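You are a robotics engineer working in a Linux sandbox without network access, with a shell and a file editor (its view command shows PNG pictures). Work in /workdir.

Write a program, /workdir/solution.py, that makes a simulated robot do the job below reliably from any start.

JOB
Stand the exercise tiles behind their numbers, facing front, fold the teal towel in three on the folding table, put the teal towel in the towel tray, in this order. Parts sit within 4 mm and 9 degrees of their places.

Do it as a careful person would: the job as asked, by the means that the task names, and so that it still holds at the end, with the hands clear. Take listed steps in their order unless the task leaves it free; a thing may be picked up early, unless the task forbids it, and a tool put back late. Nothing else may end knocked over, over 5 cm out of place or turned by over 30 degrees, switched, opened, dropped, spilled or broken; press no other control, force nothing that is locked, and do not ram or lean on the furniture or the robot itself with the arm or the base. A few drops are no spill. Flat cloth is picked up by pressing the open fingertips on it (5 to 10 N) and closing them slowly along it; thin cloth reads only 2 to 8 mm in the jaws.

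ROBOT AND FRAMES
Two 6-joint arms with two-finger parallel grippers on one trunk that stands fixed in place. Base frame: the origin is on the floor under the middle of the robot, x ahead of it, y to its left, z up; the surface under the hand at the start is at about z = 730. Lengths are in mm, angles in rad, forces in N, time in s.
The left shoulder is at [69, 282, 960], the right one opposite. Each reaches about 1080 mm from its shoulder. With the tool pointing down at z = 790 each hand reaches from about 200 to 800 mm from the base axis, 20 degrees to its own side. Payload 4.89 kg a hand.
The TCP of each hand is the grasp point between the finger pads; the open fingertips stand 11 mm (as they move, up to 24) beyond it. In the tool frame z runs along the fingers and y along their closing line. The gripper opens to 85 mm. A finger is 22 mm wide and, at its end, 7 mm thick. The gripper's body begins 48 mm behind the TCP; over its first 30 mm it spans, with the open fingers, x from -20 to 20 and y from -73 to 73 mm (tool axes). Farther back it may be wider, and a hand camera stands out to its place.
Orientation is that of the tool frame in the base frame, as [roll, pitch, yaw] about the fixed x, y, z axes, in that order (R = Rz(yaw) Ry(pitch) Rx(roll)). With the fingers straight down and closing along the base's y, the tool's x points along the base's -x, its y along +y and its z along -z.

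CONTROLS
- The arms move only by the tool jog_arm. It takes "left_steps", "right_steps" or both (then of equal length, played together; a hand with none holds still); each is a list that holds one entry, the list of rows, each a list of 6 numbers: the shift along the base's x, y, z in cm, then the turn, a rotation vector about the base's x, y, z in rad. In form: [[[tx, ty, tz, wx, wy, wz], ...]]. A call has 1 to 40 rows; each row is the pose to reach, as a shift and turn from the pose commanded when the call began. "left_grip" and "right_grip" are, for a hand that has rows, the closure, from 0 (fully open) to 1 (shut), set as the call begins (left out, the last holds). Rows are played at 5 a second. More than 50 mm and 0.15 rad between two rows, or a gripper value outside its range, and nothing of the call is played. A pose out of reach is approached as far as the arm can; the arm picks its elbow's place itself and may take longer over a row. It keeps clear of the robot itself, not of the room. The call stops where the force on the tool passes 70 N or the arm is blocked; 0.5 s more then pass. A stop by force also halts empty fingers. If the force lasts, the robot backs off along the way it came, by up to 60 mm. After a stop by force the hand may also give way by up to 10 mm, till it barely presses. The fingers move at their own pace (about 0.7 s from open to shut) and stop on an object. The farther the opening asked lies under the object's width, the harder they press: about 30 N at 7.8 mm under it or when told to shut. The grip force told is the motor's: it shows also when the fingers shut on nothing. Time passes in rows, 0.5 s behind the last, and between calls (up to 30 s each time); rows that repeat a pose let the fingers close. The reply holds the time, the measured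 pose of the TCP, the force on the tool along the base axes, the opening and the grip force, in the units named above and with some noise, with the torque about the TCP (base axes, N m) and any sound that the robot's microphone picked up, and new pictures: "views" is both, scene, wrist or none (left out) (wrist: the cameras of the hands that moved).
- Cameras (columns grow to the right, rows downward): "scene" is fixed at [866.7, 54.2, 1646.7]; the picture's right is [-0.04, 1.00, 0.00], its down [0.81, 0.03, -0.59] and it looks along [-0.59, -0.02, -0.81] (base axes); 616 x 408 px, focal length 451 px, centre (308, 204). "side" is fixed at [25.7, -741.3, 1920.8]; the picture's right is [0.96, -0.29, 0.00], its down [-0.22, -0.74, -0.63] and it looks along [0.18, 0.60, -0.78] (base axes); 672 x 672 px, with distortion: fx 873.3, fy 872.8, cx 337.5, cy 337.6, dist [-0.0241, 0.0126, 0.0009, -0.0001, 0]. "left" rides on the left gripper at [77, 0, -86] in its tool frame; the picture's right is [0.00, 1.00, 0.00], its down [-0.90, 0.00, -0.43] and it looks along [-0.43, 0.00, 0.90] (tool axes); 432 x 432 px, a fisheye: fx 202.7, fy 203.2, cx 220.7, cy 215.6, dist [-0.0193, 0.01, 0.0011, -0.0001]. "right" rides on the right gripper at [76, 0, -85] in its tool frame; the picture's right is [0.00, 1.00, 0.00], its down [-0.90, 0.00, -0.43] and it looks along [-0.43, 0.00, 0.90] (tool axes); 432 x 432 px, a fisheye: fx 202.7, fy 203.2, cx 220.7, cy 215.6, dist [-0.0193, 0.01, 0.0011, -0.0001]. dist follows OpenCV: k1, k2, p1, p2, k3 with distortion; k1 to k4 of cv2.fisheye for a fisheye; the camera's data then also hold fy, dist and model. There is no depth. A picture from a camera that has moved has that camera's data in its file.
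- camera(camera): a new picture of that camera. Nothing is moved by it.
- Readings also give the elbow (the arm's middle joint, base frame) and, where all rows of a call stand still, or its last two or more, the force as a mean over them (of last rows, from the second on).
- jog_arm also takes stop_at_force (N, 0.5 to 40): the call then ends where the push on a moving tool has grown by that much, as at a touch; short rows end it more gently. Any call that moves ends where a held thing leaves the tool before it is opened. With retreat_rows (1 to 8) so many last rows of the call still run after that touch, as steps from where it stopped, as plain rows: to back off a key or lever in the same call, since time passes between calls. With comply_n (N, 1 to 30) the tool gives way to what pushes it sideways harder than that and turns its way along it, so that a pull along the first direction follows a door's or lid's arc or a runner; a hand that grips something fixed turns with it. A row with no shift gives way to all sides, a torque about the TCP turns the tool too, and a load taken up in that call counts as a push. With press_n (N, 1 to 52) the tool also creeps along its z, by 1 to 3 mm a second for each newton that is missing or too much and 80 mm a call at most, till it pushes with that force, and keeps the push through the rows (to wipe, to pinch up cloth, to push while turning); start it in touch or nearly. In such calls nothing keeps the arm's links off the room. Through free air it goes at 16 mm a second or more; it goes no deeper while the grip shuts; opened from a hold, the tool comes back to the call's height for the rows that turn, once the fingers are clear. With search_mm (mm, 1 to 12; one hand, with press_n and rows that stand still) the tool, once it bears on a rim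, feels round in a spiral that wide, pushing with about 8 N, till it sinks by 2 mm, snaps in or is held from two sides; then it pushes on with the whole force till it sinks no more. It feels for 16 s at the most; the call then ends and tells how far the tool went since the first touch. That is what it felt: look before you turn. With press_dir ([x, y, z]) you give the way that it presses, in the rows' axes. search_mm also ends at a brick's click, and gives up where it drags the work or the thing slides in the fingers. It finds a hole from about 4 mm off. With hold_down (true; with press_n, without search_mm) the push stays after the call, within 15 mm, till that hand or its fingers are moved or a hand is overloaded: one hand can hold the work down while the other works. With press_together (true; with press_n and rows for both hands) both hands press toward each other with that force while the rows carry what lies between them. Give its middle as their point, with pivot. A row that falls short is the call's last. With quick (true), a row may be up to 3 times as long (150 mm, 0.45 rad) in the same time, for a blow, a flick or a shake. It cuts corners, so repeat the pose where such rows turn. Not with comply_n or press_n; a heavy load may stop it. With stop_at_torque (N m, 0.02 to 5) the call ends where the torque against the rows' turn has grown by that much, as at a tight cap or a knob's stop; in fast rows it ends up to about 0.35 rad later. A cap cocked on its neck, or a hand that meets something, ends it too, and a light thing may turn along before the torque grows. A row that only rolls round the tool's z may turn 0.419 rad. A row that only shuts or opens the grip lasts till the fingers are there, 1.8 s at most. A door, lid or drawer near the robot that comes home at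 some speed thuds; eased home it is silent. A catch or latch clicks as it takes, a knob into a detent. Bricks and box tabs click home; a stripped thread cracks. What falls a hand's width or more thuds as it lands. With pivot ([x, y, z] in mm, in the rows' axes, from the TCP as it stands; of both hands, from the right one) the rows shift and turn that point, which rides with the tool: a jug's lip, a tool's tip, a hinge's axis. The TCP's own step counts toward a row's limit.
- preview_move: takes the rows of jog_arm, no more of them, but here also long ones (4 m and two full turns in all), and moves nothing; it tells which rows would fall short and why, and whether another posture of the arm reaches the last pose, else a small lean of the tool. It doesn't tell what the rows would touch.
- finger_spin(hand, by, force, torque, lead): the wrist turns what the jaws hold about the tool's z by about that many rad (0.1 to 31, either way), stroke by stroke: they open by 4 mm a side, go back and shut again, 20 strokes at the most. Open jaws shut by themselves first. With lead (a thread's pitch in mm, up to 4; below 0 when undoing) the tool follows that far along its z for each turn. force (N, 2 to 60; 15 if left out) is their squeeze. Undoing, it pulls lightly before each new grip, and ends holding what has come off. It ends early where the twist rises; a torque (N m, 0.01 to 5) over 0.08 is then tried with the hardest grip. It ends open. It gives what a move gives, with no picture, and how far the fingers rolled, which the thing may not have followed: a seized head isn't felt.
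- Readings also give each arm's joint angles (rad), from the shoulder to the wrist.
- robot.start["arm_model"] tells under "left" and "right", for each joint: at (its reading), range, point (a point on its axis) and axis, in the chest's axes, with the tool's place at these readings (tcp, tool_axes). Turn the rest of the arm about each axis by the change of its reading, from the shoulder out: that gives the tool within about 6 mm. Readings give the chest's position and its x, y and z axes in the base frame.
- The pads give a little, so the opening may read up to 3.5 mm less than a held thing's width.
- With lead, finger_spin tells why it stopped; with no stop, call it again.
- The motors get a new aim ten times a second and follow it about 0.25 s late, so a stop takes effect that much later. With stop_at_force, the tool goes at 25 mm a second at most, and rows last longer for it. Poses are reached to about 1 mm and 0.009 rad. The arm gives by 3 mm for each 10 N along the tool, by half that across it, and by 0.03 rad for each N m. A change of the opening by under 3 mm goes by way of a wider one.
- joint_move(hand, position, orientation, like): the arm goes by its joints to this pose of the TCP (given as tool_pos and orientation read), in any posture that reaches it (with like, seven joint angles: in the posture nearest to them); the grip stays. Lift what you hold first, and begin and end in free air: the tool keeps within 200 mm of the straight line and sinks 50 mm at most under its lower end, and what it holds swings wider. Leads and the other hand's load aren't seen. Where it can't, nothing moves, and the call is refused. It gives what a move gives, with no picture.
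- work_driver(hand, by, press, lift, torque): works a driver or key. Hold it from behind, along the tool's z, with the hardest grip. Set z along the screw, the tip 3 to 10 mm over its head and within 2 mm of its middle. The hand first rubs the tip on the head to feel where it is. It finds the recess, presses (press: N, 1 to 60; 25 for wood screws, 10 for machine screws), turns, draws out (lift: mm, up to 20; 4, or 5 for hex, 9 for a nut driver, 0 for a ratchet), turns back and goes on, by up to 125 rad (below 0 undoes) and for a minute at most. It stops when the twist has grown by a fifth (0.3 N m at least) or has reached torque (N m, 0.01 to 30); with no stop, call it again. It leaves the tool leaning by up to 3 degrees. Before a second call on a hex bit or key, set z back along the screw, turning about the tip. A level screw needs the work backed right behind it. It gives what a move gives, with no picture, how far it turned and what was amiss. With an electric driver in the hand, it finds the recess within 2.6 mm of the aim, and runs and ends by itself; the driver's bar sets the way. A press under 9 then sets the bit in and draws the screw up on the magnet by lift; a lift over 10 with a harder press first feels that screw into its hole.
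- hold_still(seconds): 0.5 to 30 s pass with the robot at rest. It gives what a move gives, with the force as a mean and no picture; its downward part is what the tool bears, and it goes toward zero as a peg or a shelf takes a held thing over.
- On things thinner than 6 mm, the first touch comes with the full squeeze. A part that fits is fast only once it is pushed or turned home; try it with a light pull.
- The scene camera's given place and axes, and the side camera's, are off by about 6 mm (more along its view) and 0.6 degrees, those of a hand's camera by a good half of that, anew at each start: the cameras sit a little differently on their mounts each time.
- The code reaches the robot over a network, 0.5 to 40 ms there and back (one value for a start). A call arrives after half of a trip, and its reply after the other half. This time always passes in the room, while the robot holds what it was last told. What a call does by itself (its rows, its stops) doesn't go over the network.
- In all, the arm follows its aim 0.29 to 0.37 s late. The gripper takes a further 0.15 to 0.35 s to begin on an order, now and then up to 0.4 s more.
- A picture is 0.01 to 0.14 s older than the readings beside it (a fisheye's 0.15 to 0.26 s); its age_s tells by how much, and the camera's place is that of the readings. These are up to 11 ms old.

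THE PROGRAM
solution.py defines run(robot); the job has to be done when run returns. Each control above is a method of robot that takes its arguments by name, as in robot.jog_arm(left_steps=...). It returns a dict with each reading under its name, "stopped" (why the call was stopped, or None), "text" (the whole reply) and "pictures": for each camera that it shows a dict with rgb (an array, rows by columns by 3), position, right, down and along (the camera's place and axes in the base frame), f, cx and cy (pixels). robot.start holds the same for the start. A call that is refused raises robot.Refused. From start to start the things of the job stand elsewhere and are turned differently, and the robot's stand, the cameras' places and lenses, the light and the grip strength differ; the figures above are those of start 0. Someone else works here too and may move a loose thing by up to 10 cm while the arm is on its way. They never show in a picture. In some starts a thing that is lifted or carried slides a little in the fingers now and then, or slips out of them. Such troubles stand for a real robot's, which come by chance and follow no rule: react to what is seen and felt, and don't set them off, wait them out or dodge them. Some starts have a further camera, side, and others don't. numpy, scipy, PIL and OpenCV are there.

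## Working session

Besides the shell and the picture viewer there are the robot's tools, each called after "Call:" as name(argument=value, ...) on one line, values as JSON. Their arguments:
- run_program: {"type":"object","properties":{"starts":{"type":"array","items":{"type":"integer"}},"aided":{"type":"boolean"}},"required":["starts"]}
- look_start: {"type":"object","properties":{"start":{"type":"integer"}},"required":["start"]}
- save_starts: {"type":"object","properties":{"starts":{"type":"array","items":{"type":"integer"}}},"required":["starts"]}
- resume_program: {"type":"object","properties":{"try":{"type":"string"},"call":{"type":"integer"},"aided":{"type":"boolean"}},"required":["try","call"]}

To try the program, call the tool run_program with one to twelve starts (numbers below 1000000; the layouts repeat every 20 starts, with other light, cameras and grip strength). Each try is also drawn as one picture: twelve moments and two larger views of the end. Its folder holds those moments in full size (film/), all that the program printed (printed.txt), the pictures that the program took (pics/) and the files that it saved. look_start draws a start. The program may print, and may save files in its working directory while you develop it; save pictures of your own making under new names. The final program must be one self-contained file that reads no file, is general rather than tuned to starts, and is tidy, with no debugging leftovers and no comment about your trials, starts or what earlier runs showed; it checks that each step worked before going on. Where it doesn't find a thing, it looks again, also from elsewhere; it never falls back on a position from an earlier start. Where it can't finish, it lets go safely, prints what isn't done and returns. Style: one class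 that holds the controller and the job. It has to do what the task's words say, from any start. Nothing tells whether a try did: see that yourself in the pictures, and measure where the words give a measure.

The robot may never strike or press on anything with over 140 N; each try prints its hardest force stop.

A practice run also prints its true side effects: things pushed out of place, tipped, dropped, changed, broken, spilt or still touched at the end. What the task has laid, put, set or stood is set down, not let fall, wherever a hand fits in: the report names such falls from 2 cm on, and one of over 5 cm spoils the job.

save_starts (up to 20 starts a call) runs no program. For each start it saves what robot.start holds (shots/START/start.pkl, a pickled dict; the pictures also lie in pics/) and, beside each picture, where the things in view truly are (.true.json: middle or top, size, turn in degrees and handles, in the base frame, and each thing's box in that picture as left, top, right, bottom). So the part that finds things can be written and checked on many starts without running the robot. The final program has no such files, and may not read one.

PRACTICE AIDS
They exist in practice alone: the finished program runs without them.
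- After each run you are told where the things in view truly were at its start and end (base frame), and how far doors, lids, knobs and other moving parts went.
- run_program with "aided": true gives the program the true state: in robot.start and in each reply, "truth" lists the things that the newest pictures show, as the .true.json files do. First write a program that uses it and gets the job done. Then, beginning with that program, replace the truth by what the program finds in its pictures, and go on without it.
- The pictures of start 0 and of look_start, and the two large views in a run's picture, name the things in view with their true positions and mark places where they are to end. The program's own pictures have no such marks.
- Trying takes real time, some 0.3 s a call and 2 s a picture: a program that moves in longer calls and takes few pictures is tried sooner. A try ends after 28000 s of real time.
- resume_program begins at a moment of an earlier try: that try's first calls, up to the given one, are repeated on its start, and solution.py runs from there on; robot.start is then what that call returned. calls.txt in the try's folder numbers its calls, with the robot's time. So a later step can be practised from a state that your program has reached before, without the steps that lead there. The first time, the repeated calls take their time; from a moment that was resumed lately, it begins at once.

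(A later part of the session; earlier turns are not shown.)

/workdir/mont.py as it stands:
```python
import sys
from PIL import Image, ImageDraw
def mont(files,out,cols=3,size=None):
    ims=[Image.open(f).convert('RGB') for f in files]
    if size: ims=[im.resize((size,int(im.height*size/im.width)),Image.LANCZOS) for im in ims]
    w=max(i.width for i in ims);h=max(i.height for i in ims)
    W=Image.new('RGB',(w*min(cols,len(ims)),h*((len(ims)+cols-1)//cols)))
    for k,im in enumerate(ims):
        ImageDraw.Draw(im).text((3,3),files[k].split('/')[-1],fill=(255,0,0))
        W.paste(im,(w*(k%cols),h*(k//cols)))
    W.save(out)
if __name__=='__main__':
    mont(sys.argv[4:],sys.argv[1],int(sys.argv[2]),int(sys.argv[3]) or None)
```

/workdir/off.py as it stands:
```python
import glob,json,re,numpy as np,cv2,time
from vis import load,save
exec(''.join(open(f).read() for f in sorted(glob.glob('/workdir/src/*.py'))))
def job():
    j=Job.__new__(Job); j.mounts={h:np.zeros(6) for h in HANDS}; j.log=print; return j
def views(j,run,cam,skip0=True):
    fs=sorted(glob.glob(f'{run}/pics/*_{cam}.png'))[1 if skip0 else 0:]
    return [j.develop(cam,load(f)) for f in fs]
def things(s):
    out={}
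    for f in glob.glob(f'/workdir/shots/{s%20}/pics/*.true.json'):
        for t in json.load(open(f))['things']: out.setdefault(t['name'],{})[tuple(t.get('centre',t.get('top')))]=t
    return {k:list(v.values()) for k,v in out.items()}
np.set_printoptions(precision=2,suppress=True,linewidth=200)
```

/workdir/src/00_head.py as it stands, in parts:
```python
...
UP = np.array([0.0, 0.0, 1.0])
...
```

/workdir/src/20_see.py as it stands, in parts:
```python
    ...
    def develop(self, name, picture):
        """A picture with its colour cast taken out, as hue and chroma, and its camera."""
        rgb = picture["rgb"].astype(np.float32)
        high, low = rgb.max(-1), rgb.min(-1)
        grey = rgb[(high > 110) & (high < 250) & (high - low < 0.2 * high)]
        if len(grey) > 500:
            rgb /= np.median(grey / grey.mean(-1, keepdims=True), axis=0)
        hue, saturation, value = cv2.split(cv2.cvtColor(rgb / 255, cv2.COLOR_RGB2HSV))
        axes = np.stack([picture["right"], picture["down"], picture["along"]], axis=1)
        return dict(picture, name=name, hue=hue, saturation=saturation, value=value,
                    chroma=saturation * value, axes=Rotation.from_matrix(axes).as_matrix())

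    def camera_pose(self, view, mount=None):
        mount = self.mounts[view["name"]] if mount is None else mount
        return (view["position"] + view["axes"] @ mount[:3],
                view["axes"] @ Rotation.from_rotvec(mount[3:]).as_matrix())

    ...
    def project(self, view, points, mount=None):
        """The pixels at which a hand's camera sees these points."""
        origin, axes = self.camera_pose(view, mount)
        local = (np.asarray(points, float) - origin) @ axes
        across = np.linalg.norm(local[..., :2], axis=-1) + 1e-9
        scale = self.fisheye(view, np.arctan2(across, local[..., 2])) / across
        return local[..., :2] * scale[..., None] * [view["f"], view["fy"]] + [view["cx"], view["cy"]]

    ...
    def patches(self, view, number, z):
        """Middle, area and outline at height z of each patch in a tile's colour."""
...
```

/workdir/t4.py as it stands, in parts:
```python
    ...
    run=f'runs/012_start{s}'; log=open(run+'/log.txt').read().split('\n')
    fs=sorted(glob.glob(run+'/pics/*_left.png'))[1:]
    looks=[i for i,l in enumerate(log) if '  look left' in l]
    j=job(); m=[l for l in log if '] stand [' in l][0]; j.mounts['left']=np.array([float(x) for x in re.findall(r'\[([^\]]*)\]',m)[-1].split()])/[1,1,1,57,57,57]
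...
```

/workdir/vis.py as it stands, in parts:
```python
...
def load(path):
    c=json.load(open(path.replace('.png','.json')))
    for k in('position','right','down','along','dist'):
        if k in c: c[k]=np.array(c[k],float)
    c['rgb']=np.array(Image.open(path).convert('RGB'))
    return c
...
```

Call:
run_program(starts=[9,10,11,12,13,14,15,16,17,18,19,21], aided=true)

```text
start 9: the program ran to its end; ended at 233 s after 149 calls; force stops 0; side effects: none; picture: runs/015_start9/film.png
truly, at the start (base frame, mm): exercise stand middle [512.0, 173.0, 743.0], turned -89.0 degrees; exercise tile middle [606.0, 220.0, 777.0], turned -94.0 degrees; exercise tile middle [598.0, 114.0, 777.0], turned -94.0 degrees; exercise tile middle [622.0, 432.0, 777.0], turned -94.0 degrees; exercise tile middle [602.0, 167.0, 777.0], turned -94.0 degrees; exercise tile middle [618.0, 379.0, 777.0], turned -94.0 degrees; exercise tile middle [610.0, 273.0, 777.0], turned -94.0 degrees; exercise tile middle [614.0, 326.0, 777.0], turned -94.0 degrees; teal towel middle [351.0, -101.0, 750.0], its own corners [[349.0, -127.0, 733.0], [418.0, -203.0, 737.0], [436.0, 19.0, 743.0], [172.0, -41.0, 733.0]], 33% lying open; folding table top [585.0, -245.0, 730.0], turned -90.0 degrees; towel tray top [345.0, 275.0, 735.0], turned -90.0 degrees; tile holder middle [606.0, 273.0, 743.0], turned -94.0 degrees; thumb nut middle [637.0, 555.0, 737.0], turned -90.0 degrees; press cap middle [688.0, 555.0, 738.0], turned -90.0 degrees; thumb nut middle [583.0, 555.0, 737.0], turned -90.0 degrees; press cap middle [736.0, 555.0, 738.0], turned -90.0 degrees
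truly, at the end (base frame, mm): exercise stand middle [512.0, 173.0, 743.0], turned -89.0 degrees; exercise tile middle [513.0, 332.0, 777.0], turned -89.0 degrees; exercise tile middle [514.0, 278.0, 777.0], turned -89.0 degrees; exercise tile middle [514.0, 226.0, 777.0], turned -89.0 degrees; exercise tile middle [516.0, 172.0, 777.0], turned -89.0 degrees; exercise tile middle [517.0, 119.0, 777.0], turned -89.0 degrees; exercise tile middle [517.0, 67.0, 777.0], turned -89.0 degrees; exercise tile middle [518.0, 13.0, 777.0], turned -90.0 degrees; teal towel middle [351.0, -101.0, 750.0], its own corners [[349.0, -127.0, 733.0], [418.0, -203.0, 737.0], [436.0, 19.0, 743.0], [172.0, -41.0, 733.0]], 33% lying open; folding table top [585.0, -245.0, 730.0], turned -90.0 degrees; towel tray top [345.0, 275.0, 735.0], turned -90.0 degrees; tile holder middle [607.0, 273.0, 743.0], turned -95.0 degrees; towel tray middle [345.0, 275.0, 745.0], turned -90.0 degrees; stopwatch middle [601.0, -630.0, 739.0], turned -82.0 degrees; folded grey shorts middle [371.0, -760.0, 754.0], turned -89.0 degrees; folded grey shorts middle [363.0, -763.0, 738.0], turned -91.0 degrees
done 233.0

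start 10: the program ran to its end; ended at 118 s after 72 calls; force stops 0; side effects: none; picture: runs/015_start10/film.png
truly, at the start (base frame, mm): exercise stand middle [528.0, -19.0, 743.0], turned -87.0 degrees; exercise tile middle [644.0, 59.0, 777.0], turned -93.0 degrees; exercise tile middle [639.0, -47.0, 777.0], turned -93.0 degrees; exercise tile middle [654.0, 271.0, 777.0], turned -93.0 degrees; exercise tile middle [641.0, 6.0, 777.0], turned -93.0 degrees; exercise tile middle [651.0, 218.0, 777.0], turned -93.0 degrees; exercise tile middle [646.0, 112.0, 777.0], turned -93.0 degrees; exercise tile middle [649.0, 165.0, 777.0], turned -93.0 degrees; teal towel middle [351.0, -251.0, 750.0], its own corners [[349.0, -277.0, 733.0], [418.0, -352.0, 737.0], [436.0, -131.0, 743.0], [172.0, -191.0, 733.0]], 33% lying open; folding table top [585.0, -395.0, 730.0], turned -90.0 degrees; towel tray top [345.0, 125.0, 735.0], turned -90.0 degrees; tile holder middle [642.0, 112.0, 743.0], turned -93.0 degrees; towel tray middle [345.0, 125.0, 745.0], turned -90.0 degrees; thumb nut middle [529.0, 405.0, 737.0], turned -90.0 degrees; thumb nut middle [583.0, 405.0, 737.0], turned -90.0 degrees; thumb nut middle [475.0, 405.0, 737.0], turned -90.0 degrees
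truly, at the end (base frame, mm): exercise stand middle [528.0, -19.0, 743.0], turned -87.0 degrees; exercise tile middle [522.0, 139.0, 777.0], turned -86.0 degrees; exercise tile middle [525.0, 86.0, 777.0], turned -87.0 degrees; exercise tile middle [654.0, 271.0, 777.0], turned -93.0 degrees; exercise tile middle [640.0, 6.0, 777.0], turned -93.0 degrees; exercise tile middle [651.0, 218.0, 777.0], turned -93.0 degrees; exercise tile middle [645.0, 112.0, 777.0], turned -93.0 degrees; exercise tile middle [648.0, 165.0, 777.0], turned -93.0 degrees; teal towel middle [351.0, -251.0, 750.0], its own corners [[349.0, -277.0, 733.0], [418.0, -352.0, 737.0], [436.0, -131.0, 743.0], [172.0, -191.0, 733.0]], 33% lying open; folding table top [585.0, -395.0, 730.0], turned -90.0 degrees; towel tray top [345.0, 125.0, 735.0], turned -90.0 degrees; towel tray middle [345.0, 125.0, 745.0], turned -90.0 degrees; thumb nut middle [475.0, 405.0, 737.0], turned -90.0 degrees; thumb nut middle [529.0, 405.0, 737.0], turned -90.0 degrees; thumb nut middle [583.0, 405.0, 737.0], turned -90.0 degrees; tile holder middle [641.0, 112.0, 743.0], turned -93.0 degrees
FAILED Failed('tile 3 is not to be seen') 70

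start 11: the program ran to its end; ended at 240 s after 148 calls; force stops 0; side effects: none; picture: runs/015_start11/film.png
truly, at the start (base frame, mm): exercise stand middle [539.0, -2.0, 743.0], turned -98.0 degrees; exercise tile middle [651.0, 32.0, 777.0], turned -94.0 degrees; exercise tile middle [643.0, -73.0, 777.0], turned -94.0 degrees; exercise tile middle [666.0, 244.0, 777.0], turned -94.0 degrees; exercise tile middle [647.0, -21.0, 777.0], turned -94.0 degrees; exercise tile middle [662.0, 191.0, 777.0], turned -94.0 degrees; exercise tile middle [655.0, 85.0, 777.0], turned -94.0 degrees; exercise tile middle [659.0, 138.0, 777.0], turned -94.0 degrees; teal towel middle [351.0, -251.0, 750.0], its own corners [[349.0, -277.0, 733.0], [418.0, -353.0, 737.0], [436.0, -131.0, 743.0], [172.0, -191.0, 733.0]], 33% lying open; folding table top [585.0, -395.0, 730.0], turned -90.0 degrees; towel tray top [345.0, 125.0, 735.0], turned -90.0 degrees; tile holder middle [651.0, 85.0, 743.0], turned -94.0 degrees; thumb nut middle [583.0, 405.0, 737.0], turned -90.0 degrees; thumb nut middle [529.0, 405.0, 737.0], turned -90.0 degrees; thumb nut middle [637.0, 405.0, 737.0], turned -90.0 degrees; thumb nut middle [475.0, 405.0, 737.0], turned -90.0 degrees
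truly, at the end (base frame, mm): exercise stand middle [539.0, -2.0, 743.0], turned -98.0 degrees; exercise tile middle [565.0, 154.0, 777.0], turned -98.0 degrees; exercise tile middle [557.0, 101.0, 777.0], turned -98.0 degrees; exercise tile middle [550.0, 49.0, 777.0], turned -98.0 degrees; exercise tile middle [543.0, -3.0, 777.0], turned -98.0 degrees; exercise tile middle [534.0, -55.0, 777.0], turned -98.0 degrees; exercise tile middle [528.0, -109.0, 777.0], turned -98.0 degrees; exercise tile middle [519.0, -161.0, 777.0], turned -98.0 degrees; teal towel middle [351.0, -251.0, 750.0], its own corners [[349.0, -277.0, 733.0], [418.0, -353.0, 737.0], [436.0, -131.0, 743.0], [172.0, -191.0, 733.0]], 33% lying open; folding table top [585.0, -395.0, 730.0], turned -90.0 degrees; towel tray top [345.0, 125.0, 735.0], turned -90.0 degrees; tile holder middle [651.0, 86.0, 743.0], turned -94.0 degrees; wash basket middle [836.0, -250.0, 772.0], turned -91.0 degrees; towel tray middle [345.0, 125.0, 745.0], turned -90.0 degrees; purple shorts middle [827.0, -379.0, 768.0], its own corners (two of the hem, then the upper outer ends) [[782.0, -368.0, 736.0], [787.0, -498.0, 736.0], [892.0, -499.0, 741.0], [921.0, -352.0, 737.0]], the middle of its top edge [845.0, -455.0, 736.0], 18% lying open; stopwatch middle [601.0, -780.0, 739.0], turned -82.0 degrees
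done 240.0

start 12: the program ran to its end; ended at 227 s after 146 calls; force stops 0; side effects: none; picture: runs/015_start12/film.png
truly, at the start (base frame, mm): exercise stand middle [525.0, 190.0, 743.0], turned -84.0 degrees; exercise tile middle [629.0, 183.0, 777.0], turned -89.0 degrees; exercise tile middle [632.0, 77.0, 777.0], turned -89.0 degrees; exercise tile middle [624.0, 395.0, 777.0], turned -89.0 degrees; exercise tile middle [631.0, 130.0, 777.0], turned -89.0 degrees; exercise tile middle [626.0, 342.0, 777.0], turned -89.0 degrees; exercise tile middle [628.0, 236.0, 777.0], turned -89.0 degrees; exercise tile middle [627.0, 289.0, 777.0], turned -89.0 degrees; teal towel middle [351.0, -101.0, 750.0], its own corners [[349.0, -127.0, 733.0], [418.0, -203.0, 737.0], [436.0, 19.0, 743.0], [172.0, -41.0, 733.0]], 33% lying open; folding table top [585.0, -245.0, 730.0], turned -90.0 degrees; towel tray top [345.0, 275.0, 735.0], turned -90.0 degrees; press cap middle [688.0, 555.0, 738.0], turned -90.0 degrees; thumb nut middle [637.0, 555.0, 737.0], turned -90.0 degrees; press cap middle [736.0, 555.0, 738.0], turned -90.0 degrees; thumb nut middle [583.0, 555.0, 737.0], turned -90.0 degrees; tile holder middle [624.0, 236.0, 743.0], turned -89.0 degrees
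truly, at the end (base frame, mm): exercise stand middle [525.0, 188.0, 743.0], turned -84.0 degrees; exercise tile middle [512.0, 347.0, 777.0], turned -84.0 degrees; exercise tile middle [518.0, 294.0, 777.0], turned -84.0 degrees; exercise tile middle [523.0, 241.0, 777.0], turned -84.0 degrees; exercise tile middle [529.0, 188.0, 777.0], turned -84.0 degrees; exercise tile middle [535.0, 136.0, 777.0], turned -84.0 degrees; exercise tile middle [541.0, 83.0, 777.0], turned -84.0 degrees; exercise tile middle [546.0, 30.0, 777.0], turned -84.0 degrees; teal towel middle [351.0, -101.0, 750.0], its own corners [[349.0, -127.0, 733.0], [418.0, -203.0, 737.0], [436.0, 19.0, 743.0], [172.0, -41.0, 733.0]], 33% lying open; folding table top [585.0, -245.0, 730.0], turned -90.0 degrees; towel tray top [345.0, 275.0, 735.0], turned -90.0 degrees; tile holder middle [621.0, 236.0, 743.0], turned -89.0 degrees; wash basket middle [806.0, -127.0, 772.0], turned -89.0 degrees; towel tray middle [345.0, 275.0, 745.0], turned -90.0 degrees; stopwatch middle [601.0, -630.0, 739.0], turned -82.0 degrees; folded grey shorts middle [371.0, -760.0, 754.0], turned -89.0 degrees
done 227.1

start 13: the program ran to its end; ended at 232 s after 145 calls; force stops 0; side effects: none; picture: runs/015_start13/film.png
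truly, at the start (base frame, mm): exercise stand middle [516.0, 255.0, 743.0], turned -90.0 degrees; exercise tile middle [594.0, 175.0, 777.0], turned -91.0 degrees; exercise tile middle [592.0, 69.0, 777.0], turned -91.0 degrees; exercise tile middle [598.0, 387.0, 777.0], turned -91.0 degrees; exercise tile middle [593.0, 122.0, 777.0], turned -91.0 degrees; exercise tile middle [597.0, 334.0, 777.0], turned -91.0 degrees; exercise tile middle [595.0, 228.0, 777.0], turned -91.0 degrees; exercise tile middle [596.0, 281.0, 777.0], turned -91.0 degrees; teal towel middle [351.0, -101.0, 750.0], its own corners [[349.0, -127.0, 733.0], [418.0, -203.0, 737.0], [436.0, 19.0, 743.0], [172.0, -41.0, 733.0]], 33% lying open; folding table top [585.0, -245.0, 730.0], turned -90.0 degrees; towel tray top [345.0, 275.0, 735.0], turned -90.0 degrees; thumb nut middle [475.0, 555.0, 737.0], turned -90.0 degrees; thumb nut middle [529.0, 555.0, 737.0], turned -90.0 degrees; tile holder middle [591.0, 228.0, 743.0], turned -91.0 degrees; towel tray middle [345.0, 275.0, 745.0], turned -90.0 degrees; thumb nut middle [583.0, 555.0, 737.0], turned -90.0 degrees
truly, at the end (base frame, mm): exercise stand middle [516.0, 254.0, 743.0], turned -90.0 degrees; exercise tile middle [520.0, 412.0, 777.0], turned -90.0 degrees; exercise tile middle [519.0, 359.0, 777.0], turned -90.0 degrees; exercise tile middle [520.0, 307.0, 777.0], turned -90.0 degrees; exercise tile middle [519.0, 253.0, 777.0], turned -90.0 degrees; exercise tile middle [519.0, 200.0, 777.0], turned -90.0 degrees; exercise tile middle [519.0, 147.0, 777.0], turned -90.0 degrees; exercise tile middle [521.0, 94.0, 777.0], turned -90.0 degrees; teal towel middle [351.0, -101.0, 750.0], its own corners [[349.0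, -127.0, 733.0], [418.0, -203.0, 737.0], [436.0, 19.0, 743.0], [172.0, -41.0, 733.0]], 33% lying open; folding table top [585.0, -245.0, 730.0], turned -90.0 degrees; towel tray top [345.0, 275.0, 735.0], turned -90.0 degrees; tile holder middle [589.0, 228.0, 743.0], turned -91.0 degrees; towel tray middle [345.0, 275.0, 745.0], turned -90.0 degrees; stopwatch middle [601.0, -630.0, 739.0], turned -82.0 degrees; folded grey shorts middle [371.0, -760.0, 754.0], turned -89.0 degrees; folded grey shorts middle [363.0, -763.0, 738.0], turned -91.0 degrees
done 232.3

start 14: the program ran to its end; ended at 218 s after 141 calls; force stops 0; side effects: none; picture: runs/015_start14/film.png
truly, at the start (base frame, mm): exercise stand middle [517.0, 223.0, 743.0], turned -92.0 degrees; exercise tile middle [619.0, 195.0, 777.0], turned -87.0 degrees; exercise tile middle [624.0, 89.0, 777.0], turned -87.0 degrees; exercise tile middle [608.0, 406.0, 777.0], turned -87.0 degrees; exercise tile middle [621.0, 142.0, 777.0], turned -87.0 degrees; exercise tile middle [611.0, 353.0, 777.0], turned -87.0 degrees; exercise tile middle [616.0, 248.0, 777.0], turned -87.0 degrees; exercise tile middle [613.0, 300.0, 777.0], turned -87.0 degrees; teal towel middle [351.0, -101.0, 750.0], its own corners [[349.0, -127.0, 733.0], [418.0, -203.0, 737.0], [436.0, 19.0, 743.0], [172.0, -41.0, 733.0]], 33% lying open; folding table top [585.0, -245.0, 730.0], turned -90.0 degrees; towel tray top [345.0, 275.0, 735.0], turned -90.0 degrees; wash basket middle [799.0, -117.0, 772.0], turned -88.0 degrees; tile holder middle [612.0, 247.0, 743.0], turned -87.0 degrees; purple shorts middle [797.0, -247.0, 768.0], its own corners (two of the hem, then the upper outer ends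) [[752.0, -238.0, 736.0], [765.0, -368.0, 736.0], [869.0, -363.0, 741.0], [890.0, -214.0, 737.0]], the middle of its top edge [820.0, -322.0, 736.0], 18% lying open; towel tray middle [345.0, 275.0, 745.0], turned -90.0 degrees; thumb nut middle [529.0, 555.0, 737.0], turned -90.0 degrees
truly, at the end (base frame, mm): exercise stand middle [517.0, 222.0, 743.0], turned -92.0 degrees; exercise tile middle [526.0, 381.0, 777.0], turned -92.0 degrees; exercise tile middle [524.0, 328.0, 777.0], turned -92.0 degrees; exercise tile middle [522.0, 275.0, 777.0], turned -92.0 degrees; exercise tile middle [521.0, 222.0, 777.0], turned -92.0 degrees; exercise tile middle [519.0, 169.0, 777.0], turned -92.0 degrees; exercise tile middle [517.0, 116.0, 777.0], turned -92.0 degrees; exercise tile middle [515.0, 63.0, 777.0], turned -92.0 degrees; teal towel middle [351.0, -101.0, 750.0], its own corners [[349.0, -127.0, 733.0], [418.0, -203.0, 737.0], [436.0, 19.0, 743.0], [172.0, -41.0, 733.0]], 33% lying open; folding table top [585.0, -245.0, 730.0], turned -90.0 degrees; towel tray top [345.0, 275.0, 735.0], turned -90.0 degrees; tile holder middle [611.0, 247.0, 743.0], turned -87.0 degrees; towel tray middle [345.0, 275.0, 745.0], turned -90.0 degrees; wash basket middle [799.0, -117.0, 772.0], turned -88.0 degrees; stopwatch middle [601.0, -630.0, 739.0], turned -82.0 degrees; folded grey shorts middle [371.0, -760.0, 754.0], turned -89.0 degrees
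done 218.2

start 15: the program ran to its end; ended at 222 s after 144 calls; force stops 0; side effects: none; picture: runs/015_start15/film.png
truly, at the start (base frame, mm): exercise stand middle [533.0, 212.0, 743.0], turned -92.0 degrees; exercise tile middle [618.0, 198.0, 777.0], turned -90.0 degrees; exercise tile middle [618.0, 92.0, 777.0], turned -90.0 degrees; exercise tile middle [617.0, 410.0, 777.0], turned -90.0 degrees; exercise tile middle [618.0, 145.0, 777.0], turned -90.0 degrees; exercise tile middle [618.0, 357.0, 777.0], turned -90.0 degrees; exercise tile middle [618.0, 251.0, 777.0], turned -90.0 degrees; exercise tile middle [618.0, 304.0, 777.0], turned -90.0 degrees; teal towel middle [351.0, -101.0, 750.0], its own corners [[349.0, -127.0, 733.0], [418.0, -203.0, 737.0], [436.0, 19.0, 743.0], [172.0, -41.0, 733.0]], 33% lying open; folding table top [585.0, -245.0, 730.0], turned -90.0 degrees; towel tray top [345.0, 275.0, 735.0], turned -90.0 degrees; tile holder middle [614.0, 251.0, 743.0], turned -90.0 degrees; towel tray middle [345.0, 275.0, 745.0], turned -90.0 degrees; thumb nut middle [529.0, 555.0, 737.0], turned -90.0 degrees; thumb nut middle [475.0, 555.0, 737.0], turned -90.0 degrees; thumb nut middle [583.0, 555.0, 737.0], turned -90.0 degrees
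truly, at the end (base frame, mm): exercise stand middle [533.0, 211.0, 743.0], turned -92.0 degrees; exercise tile middle [541.0, 370.0, 777.0], turned -92.0 degrees; exercise tile middle [540.0, 316.0, 777.0], turned -92.0 degrees; exercise tile middle [539.0, 263.0, 777.0], turned -91.0 degrees; exercise tile middle [536.0, 210.0, 777.0], turned -92.0 degrees; exercise tile middle [536.0, 157.0, 777.0], turned -92.0 degrees; exercise tile middle [533.0, 104.0, 777.0], turned -92.0 degrees; exercise tile middle [532.0, 51.0, 777.0], turned -91.0 degrees; teal towel middle [351.0, -101.0, 750.0], its own corners [[349.0, -127.0, 733.0], [418.0, -203.0, 737.0], [436.0, 19.0, 743.0], [172.0, -41.0, 733.0]], 33% lying open; folding table top [585.0, -245.0, 730.0], turned -90.0 degrees; towel tray top [345.0, 275.0, 735.0], turned -90.0 degrees; tile holder middle [613.0, 251.0, 743.0], turned -90.0 degrees; towel tray middle [345.0, 275.0, 745.0], turned -90.0 degrees; wash basket middle [799.0, -163.0, 772.0], turned -92.0 degrees; stopwatch middle [601.0, -630.0, 739.0], turned -82.0 degrees; folded grey shorts middle [371.0, -760.0, 754.0], turned -89.0 degrees
done 221.8

start 16: the program ran to its end; ended at 243 s after 155 calls; force stops 0; side effects: none; picture: runs/015_start16/film.png
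truly, at the start (base frame, mm): exercise stand middle [628.0, 86.0, 743.0], turned -85.0 degrees; exercise tile middle [723.0, 84.0, 777.0], turned -91.0 degrees; exercise tile middle [721.0, -22.0, 777.0], turned -91.0 degrees; exercise tile middle [727.0, 296.0, 777.0], turned -91.0 degrees; exercise tile middle [722.0, 31.0, 777.0], turned -91.0 degrees; exercise tile middle [726.0, 243.0, 777.0], turned -91.0 degrees; exercise tile middle [724.0, 137.0, 777.0], turned -91.0 degrees; exercise tile middle [725.0, 190.0, 777.0], turned -91.0 degrees; teal towel middle [451.0, -201.0, 750.0], its own corners [[449.0, -227.0, 733.0], [518.0, -303.0, 737.0], [536.0, -81.0, 743.0], [272.0, -141.0, 733.0]], 33% lying open; folding table top [685.0, -345.0, 730.0], turned -90.0 degrees; towel tray top [445.0, 175.0, 735.0], turned -90.0 degrees; thumb nut middle [629.0, 455.0, 737.0], turned -90.0 degrees; thumb nut middle [575.0, 455.0, 737.0], turned -90.0 degrees; thumb nut middle [683.0, 455.0, 737.0], turned -90.0 degrees; tile holder middle [720.0, 138.0, 743.0], turned -91.0 degrees; thumb nut middle [737.0, 455.0, 737.0], turned -90.0 degrees
truly, at the end (base frame, mm): exercise stand middle [628.0, 85.0, 743.0], turned -85.0 degrees; exercise tile middle [618.0, 243.0, 777.0], turned -85.0 degrees; exercise tile middle [621.0, 190.0, 777.0], turned -85.0 degrees; exercise tile middle [627.0, 137.0, 777.0], turned -85.0 degrees; exercise tile middle [632.0, 86.0, 777.0], turned -85.0 degrees; exercise tile middle [637.0, 31.0, 777.0], turned -85.0 degrees; exercise tile middle [641.0, -21.0, 777.0], turned -85.0 degrees; exercise tile middle [646.0, -74.0, 777.0], turned -85.0 degrees; teal towel middle [451.0, -201.0, 750.0], its own corners [[449.0, -227.0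, 733.0], [518.0, -303.0, 737.0], [536.0, -81.0, 743.0], [272.0, -141.0, 733.0]], 33% lying open; folding table top [685.0, -345.0, 730.0], turned -90.0 degrees; towel tray top [445.0, 175.0, 735.0], turned -90.0 degrees; tile holder middle [722.0, 137.0, 743.0], turned -91.0 degrees; towel tray middle [445.0, 175.0, 745.0], turned -90.0 degrees; wash basket middle [919.0, -307.0, 772.0], turned -89.0 degrees; folded grey shorts middle [471.0, -860.0, 754.0], turned -89.0 degrees; folded grey shorts middle [463.0, -863.0, 738.0], turned -91.0 degrees
done 243.3

start 17: the program ran to its end; ended at 217 s after 143 calls; force stops 0; side effects: none; picture: runs/015_start17/film.png
truly, at the start (base frame, mm): exercise stand middle [574.0, 25.0, 743.0], turned -89.0 degrees; exercise tile middle [656.0, -19.0, 777.0], turned -91.0 degrees; exercise tile middle [654.0, -125.0, 777.0], turned -91.0 degrees; exercise tile middle [659.0, 193.0, 777.0], turned -91.0 degrees; exercise tile middle [655.0, -72.0, 777.0], turned -91.0 degrees; exercise tile middle [658.0, 140.0, 777.0], turned -91.0 degrees; exercise tile middle [657.0, 34.0, 777.0], turned -91.0 degrees; exercise tile middle [657.0, 87.0, 777.0], turned -91.0 degrees; teal towel middle [401.0, -301.0, 750.0], its own corners [[399.0, -327.0, 733.0], [468.0, -402.0, 737.0], [486.0, -181.0, 743.0], [222.0, -241.0, 733.0]], 33% lying open; folding table top [635.0, -445.0, 730.0], turned -90.0 degrees; towel tray top [395.0, 75.0, 735.0], turned -90.0 degrees; tile holder middle [653.0, 34.0, 743.0], turned -91.0 degrees; towel tray middle [395.0, 75.0, 745.0], turned -90.0 degrees; thumb nut middle [579.0, 355.0, 737.0], turned -90.0 degrees; thumb nut middle [633.0, 355.0, 737.0], turned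 -90.0 degrees; thumb nut middle [525.0, 355.0, 737.0], turned -90.0 degrees
truly, at the end (base frame, mm): exercise stand middle [574.0, 25.0, 743.0], turned -89.0 degrees; exercise tile middle [574.0, 183.0, 777.0], turned -89.0 degrees; exercise tile middle [576.0, 130.0, 777.0], turned -89.0 degrees; exercise tile middle [576.0, 77.0, 777.0], turned -89.0 degrees; exercise tile middle [578.0, 24.0, 777.0], turned -89.0 degrees; exercise tile middle [579.0, -29.0, 777.0], turned -89.0 degrees; exercise tile middle [580.0, -82.0, 777.0], turned -89.0 degrees; exercise tile middle [581.0, -135.0, 777.0], turned -89.0 degrees; teal towel middle [401.0, -301.0, 750.0], its own corners [[399.0, -327.0, 733.0], [468.0, -402.0, 737.0], [486.0, -181.0, 743.0], [222.0, -241.0, 733.0]], 33% lying open; folding table top [635.0, -445.0, 730.0], turned -90.0 degrees; towel tray top [395.0, 75.0, 735.0], turned -90.0 degrees; tile holder middle [651.0, 34.0, 743.0], turned -91.0 degrees; towel tray middle [395.0, 75.0, 745.0], turned -90.0 degrees; wash basket middle [847.0, -349.0, 772.0], turned -94.0 degrees; purple shorts middle [832.0, -477.0, 768.0], its own corners (two of the hem, then the upper outer ends) [[787.0, -464.0, 736.0], [788.0, -594.0, 736.0], [893.0, -599.0, 741.0], [927.0, -453.0, 737.0]], the middle of its top edge [848.0, -554.0, 736.0], 18% lying open
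done 216.6

start 18: the program ran to its end; ended at 236 s after 148 calls; force stops 0; side effects: none; picture: runs/015_start18/film.png
truly, at the start (base frame, mm): exercise stand middle [527.0, 274.0, 743.0], turned -93.0 degrees; exercise tile middle [620.0, 202.0, 777.0], turned -90.0 degrees; exercise tile middle [620.0, 96.0, 777.0], turned -90.0 degrees; exercise tile middle [620.0, 414.0, 777.0], turned -90.0 degrees; exercise tile middle [620.0, 149.0, 777.0], turned -90.0 degrees; exercise tile middle [620.0, 361.0, 777.0], turned -90.0 degrees; exercise tile middle [620.0, 255.0, 777.0], turned -90.0 degrees; exercise tile middle [620.0, 308.0, 777.0], turned -90.0 degrees; teal towel middle [351.0, -101.0, 750.0], its own corners [[349.0, -127.0, 733.0], [418.0, -203.0, 737.0], [436.0, 19.0, 743.0], [172.0, -41.0, 733.0]], 33% lying open; folding table top [585.0, -245.0, 730.0], turned -90.0 degrees; towel tray top [345.0, 275.0, 735.0], turned -90.0 degrees; tile holder middle [616.0, 255.0, 743.0], turned -90.0 degrees; thumb nut middle [529.0, 555.0, 737.0], turned -90.0 degrees; thumb nut middle [475.0, 555.0, 737.0], turned -90.0 degrees; thumb nut middle [583.0, 555.0, 737.0], turned -90.0 degrees; towel tray middle [345.0, 275.0, 745.0], turned -90.0 degrees
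truly, at the end (base frame, mm): exercise stand middle [527.0, 274.0, 743.0], turned -93.0 degrees; exercise tile middle [539.0, 432.0, 777.0], turned -93.0 degrees; exercise tile middle [536.0, 379.0, 777.0], turned -93.0 degrees; exercise tile middle [535.0, 328.0, 777.0], turned -93.0 degrees; exercise tile middle [531.0, 273.0, 777.0], turned -93.0 degrees; exercise tile middle [529.0, 221.0, 777.0], turned -93.0 degrees; exercise tile middle [526.0, 168.0, 777.0], turned -93.0 degrees; exercise tile middle [524.0, 115.0, 777.0], turned -93.0 degrees; teal towel middle [351.0, -101.0, 750.0], its own corners [[349.0, -127.0, 733.0], [418.0, -203.0, 737.0], [436.0, 19.0, 743.0], [172.0, -41.0, 733.0]], 33% lying open; folding table top [585.0, -245.0, 730.0], turned -90.0 degrees; towel tray top [345.0, 275.0, 735.0], turned -90.0 degrees; tile holder middle [616.0, 255.0, 743.0], turned -90.0 degrees; towel tray middle [345.0, 275.0, 745.0], turned -90.0 degrees; stopwatch middle [601.0, -630.0, 739.0], turned -82.0 degrees; folded grey shorts middle [371.0, -760.0, 754.0], turned -89.0 degrees; folded grey shorts middle [363.0, -763.0, 738.0], turned -91.0 degrees
done 236.2

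start 19: the program ran to its end; ended at 236 s after 149 calls; force stops 0; side effects: none; picture: runs/015_start19/film.png
truly, at the start (base frame, mm): exercise stand middle [514.0, 265.0, 743.0], turned -91.0 degrees; exercise tile middle [619.0, 174.0, 777.0], turned -85.0 degrees; exercise tile middle [628.0, 68.0, 777.0], turned -85.0 degrees; exercise tile middle [602.0, 385.0, 777.0], turned -85.0 degrees; exercise tile middle [624.0, 121.0, 777.0], turned -85.0 degrees; exercise tile middle [607.0, 332.0, 777.0], turned -85.0 degrees; exercise tile middle [615.0, 227.0, 777.0], turned -85.0 degrees; exercise tile middle [611.0, 279.0, 777.0], turned -85.0 degrees; teal towel middle [351.0, -101.0, 750.0], its own corners [[349.0, -127.0, 733.0], [418.0, -203.0, 737.0], [436.0, 19.0, 743.0], [172.0, -41.0, 733.0]], 33% lying open; folding table top [585.0, -245.0, 730.0], turned -90.0 degrees; towel tray top [345.0, 275.0, 735.0], turned -90.0 degrees; thumb nut middle [637.0, 555.0, 737.0], turned -90.0 degrees; thumb nut middle [583.0, 555.0, 737.0], turned -90.0 degrees; press cap middle [688.0, 555.0, 738.0], turned -90.0 degrees; tile holder middle [611.0, 226.0, 743.0], turned -85.0 degrees; thumb nut middle [529.0, 555.0, 737.0], turned -90.0 degrees
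truly, at the end (base frame, mm): exercise stand middle [514.0, 263.0, 743.0], turned -91.0 degrees; exercise tile middle [519.0, 421.0, 777.0], turned -91.0 degrees; exercise tile middle [519.0, 368.0, 777.0], turned -91.0 degrees; exercise tile middle [518.0, 315.0, 777.0], turned -90.0 degrees; exercise tile middle [517.0, 262.0, 777.0], turned -91.0 degrees; exercise tile middle [517.0, 209.0, 777.0], turned -91.0 degrees; exercise tile middle [517.0, 156.0, 777.0], turned -90.0 degrees; exercise tile middle [515.0, 103.0, 777.0], turned -91.0 degrees; teal towel middle [351.0, -101.0, 750.0], its own corners [[349.0, -127.0, 733.0], [418.0, -203.0, 737.0], [436.0, 19.0, 743.0], [172.0, -41.0, 733.0]], 33% lying open; folding table top [585.0, -245.0, 730.0], turned -90.0 degrees; towel tray top [345.0, 275.0, 735.0], turned -90.0 degrees; tile holder middle [610.0, 226.0, 743.0], turned -86.0 degrees; towel tray middle [345.0, 275.0, 745.0], turned -90.0 degrees; stopwatch middle [601.0, -630.0, 739.0], turned -82.0 degrees; folded grey shorts middle [371.0, -760.0, 754.0], turned -89.0 degrees; folded grey shorts middle [363.0, -763.0, 738.0], turned -91.0 degrees
done 236.5

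start 21: the program ran to its end; ended at 231 s after 151 calls; force stops 0; side effects: none; picture: runs/015_start21/film.png
truly, at the start (base frame, mm): exercise stand middle [521.0, 149.0, 743.0], turned -94.0 degrees; exercise tile middle [617.0, 87.0, 777.0], turned -89.0 degrees; exercise tile middle [620.0, -19.0, 777.0], turned -89.0 degrees; exercise tile middle [612.0, 299.0, 777.0], turned -89.0 degrees; exercise tile middle [618.0, 34.0, 777.0], turned -89.0 degrees; exercise tile middle [613.0, 246.0, 777.0], turned -89.0 degrees; exercise tile middle [616.0, 140.0, 777.0], turned -89.0 degrees; exercise tile middle [614.0, 193.0, 777.0], turned -89.0 degrees; teal towel middle [351.0, -201.0, 750.0], its own corners [[349.0, -227.0, 733.0], [418.0, -302.0, 737.0], [436.0, -81.0, 743.0], [172.0, -141.0, 733.0]], 33% lying open; folding table top [585.0, -345.0, 730.0], turned -90.0 degrees; towel tray top [345.0, 175.0, 735.0], turned -90.0 degrees; tile holder middle [612.0, 139.0, 743.0], turned -89.0 degrees; purple shorts middle [807.0, -375.0, 768.0], its own corners (two of the hem, then the upper outer ends) [[761.0, -369.0, 736.0], [782.0, -498.0, 736.0], [886.0, -487.0, 741.0], [898.0, -337.0, 737.0]], the middle of its top edge [834.0, -449.0, 736.0], 18% lying open; press cap middle [688.0, 455.0, 738.0], turned -90.0 degrees; thumb nut middle [637.0, 455.0, 737.0], turned -90.0 degrees; press cap middle [736.0, 455.0, 738.0], turned -90.0 degrees
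truly, at the end (base frame, mm): exercise stand middle [521.0, 147.0, 743.0], turned -94.0 degrees; exercise tile middle [534.0, 305.0, 777.0], turned -94.0 degrees; exercise tile middle [532.0, 252.0, 777.0], turned -94.0 degrees; exercise tile middle [528.0, 199.0, 777.0], turned -94.0 degrees; exercise tile middle [525.0, 146.0, 777.0], turned -94.0 degrees; exercise tile middle [521.0, 93.0, 777.0], turned -94.0 degrees; exercise tile middle [518.0, 40.0, 777.0], turned -94.0 degrees; exercise tile middle [514.0, -13.0, 777.0], turned -94.0 degrees; teal towel middle [351.0, -201.0, 750.0], its own corners [[349.0, -227.0, 733.0], [418.0, -302.0, 737.0], [436.0, -81.0, 743.0], [172.0, -141.0, 733.0]], 33% lying open; folding table top [585.0, -345.0, 730.0], turned -90.0 degrees; towel tray top [345.0, 175.0, 735.0], turned -90.0 degrees; tile holder middle [610.0, 140.0, 743.0], turned -88.0 degrees; towel tray middle [345.0, 175.0, 745.0], turned -90.0 degrees; wash basket middle [802.0, -246.0, 772.0], turned -85.0 degrees; stopwatch middle [601.0, -730.0, 739.0], turned -82.0 degrees; folded grey shorts middle [372.0, -860.0, 754.0], turned -89.0 degrees
done 231.1
```

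```bash
cd /workdir; grep -h "\] held" runs/015_*/log.txt | python3 -c "
import sys,re
n=0
for l in sys.stdin:
    v=[float(x) for x in re.findall(r'held \[([^\]]*)\]',l)[0].split()]; r=l.split(']')[2].split(); n+=1
    if abs(v[0])>1 or abs(v[2])>1.8 or abs(float(r[0]))>2 or float(r[1])<.9: print(l.strip()[:170])
print(n)"; grep -c "\] in " runs/015_*/log.txt | tr '\n' ' '; grep -h "\] tile\|check" runs/015_start10/log.txt; python3 mont.py pics/m.png 3 432 $(ls runs/015_start10/pics/*left.png | tail -9 | head -3)
```

```text
[104 165.5] held [ 1.26 -0.    6.44] -1.8601425315842381 1.0 at [636.98  32.06 801.86] [([637.0, 33.0, 800.0], 0)]
[78 118.3] held [ 1.09 -0.    5.61] -1.2263518539967098 1.0 at [577.43  22.77 802.99] [([577.0, 24.0, 803.0], 0)]
[135 204.5] held [0.63 0.   5.18] -2.61569469790357 1.0 at [ 581.15 -133.84  803.81] [([581.0, -133.0, 803.0], 2)]
[59 97.6] held [ 0.52 -0.    2.09] 0.0019255661140331103 1.0 at [518.64 314.61 806.61] [([519.0, 315.0, 806.0], 0)]
79
runs/015_start10/log.txt:2 runs/015_start11/log.txt:7 runs/015_start12/log.txt:7 runs/015_start13/log.txt:7 runs/015_start14/log.txt:7 runs/015_start15/log.txt:7 runs/015_start16/log.txt:7 runs/015_start17/log.txt:7 runs/015_start18/log.txt:7 runs/015_start19/log.txt:7 runs/015_start21/log.txt:7 runs/015_start9/log.txt:7 [13 21.1] tile 1 [642.7   58.84 777.  ] 1.0
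[15 22.7] check [-0.05  1.3   0.  ] 0.9
[33 51.7] tile 2 [636.54 -46.36 777.  ] 1.0
[35 53.4] check [-0.25 -0.41 -0.  ] 0.9
[52 82.0] tile 3 None 0.5
[56 89.8] tile 3 None 0.5
[60 97.5] tile 3 None 0.5
[64 105.5] tile 3 None 0.5
[68 113.1] tile 3 None 0.5
```

View /workdir/pics/m.png

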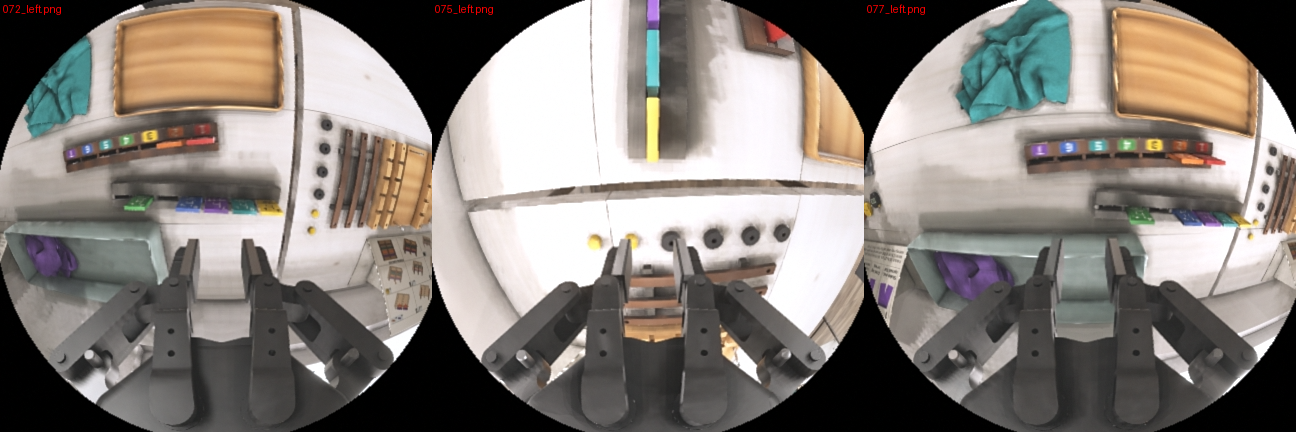

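```bash
cd /workdir && cat > t5.py <<'E'
from off import *
j=job()
v=j.develop('left',load('runs/015_start10/pics/075_left.png'))
for r in (105,130,150): print(v['rgb'][r,220],v['hue'][r,220],v['saturation'][r,220],v['value'][r,220])
print([(m.round(),round(a)) for m,a,_ in j.patches(v,2,792)])
# colour statistics of tile tops in all above-tile views
stat={n:[] for n in range(7)}
for run in glob.glob('runs/01[25]_*'):
    log=open(run+'/log.txt').read().split('\n'); fs=sorted(glob.glob(run+'/pics/*_left.png'))[1:]
    looks=[i for i,l in enumerate(log) if '  look left' in l]
    for f,i in zip(fs,looks):
        if '] tile ' in log[i+1]:
            n=int(log[i+1].split('] tile ')[1][0])-1
            v=j.develop('left',load(f)); u=j.project(v,v['position']-UP*136).round().astype(int)
            sl=np.s_[u[1]-10:u[1]+10,u[0]-12:u[0]+12]; k=v['chroma'][sl]>0.8*v['chroma'][sl].max()
            stat[n].append([np.median((v['hue'][sl][k]+30)%360-30),np.median(v['saturation'][sl][k]),np.median(v['chroma'][sl][k])])
for n in stat: print(n+1,np.min(stat[n],0),np.median(stat[n],0),np.max(stat[n],0))
E
python3 t5.py
```

```text
[254 253 142] 65.99889 0.42650834 1.0010352
[254 250 134] 64.13262 0.4523235 0.98916525
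[255 251 142] 64.43886 0.42193866 0.99312186
[]
1 [1.56 0.55 0.4 ] [2.61 0.6  0.5 ] [3.47 0.63 0.56]
2 [23.53  0.6   0.51] [24.8   0.64  0.56] [27.45  0.67  0.64]
3 [51.57  0.41  0.41] [53.5   0.54  0.49] [67.4   0.67  0.64]
4 [122.22   0.35   0.21] [124.34   0.39   0.24] [127.08   0.42   0.29]
5 [180.08   0.49   0.32] [182.27   0.52   0.36] [185.     0.55   0.44]
6 [221.08   0.53   0.41] [221.76   0.56   0.47] [222.4    0.59   0.56]
7 [264.35   0.44   0.31] [266.18   0.46   0.35] [269.82   0.48   0.44]
```

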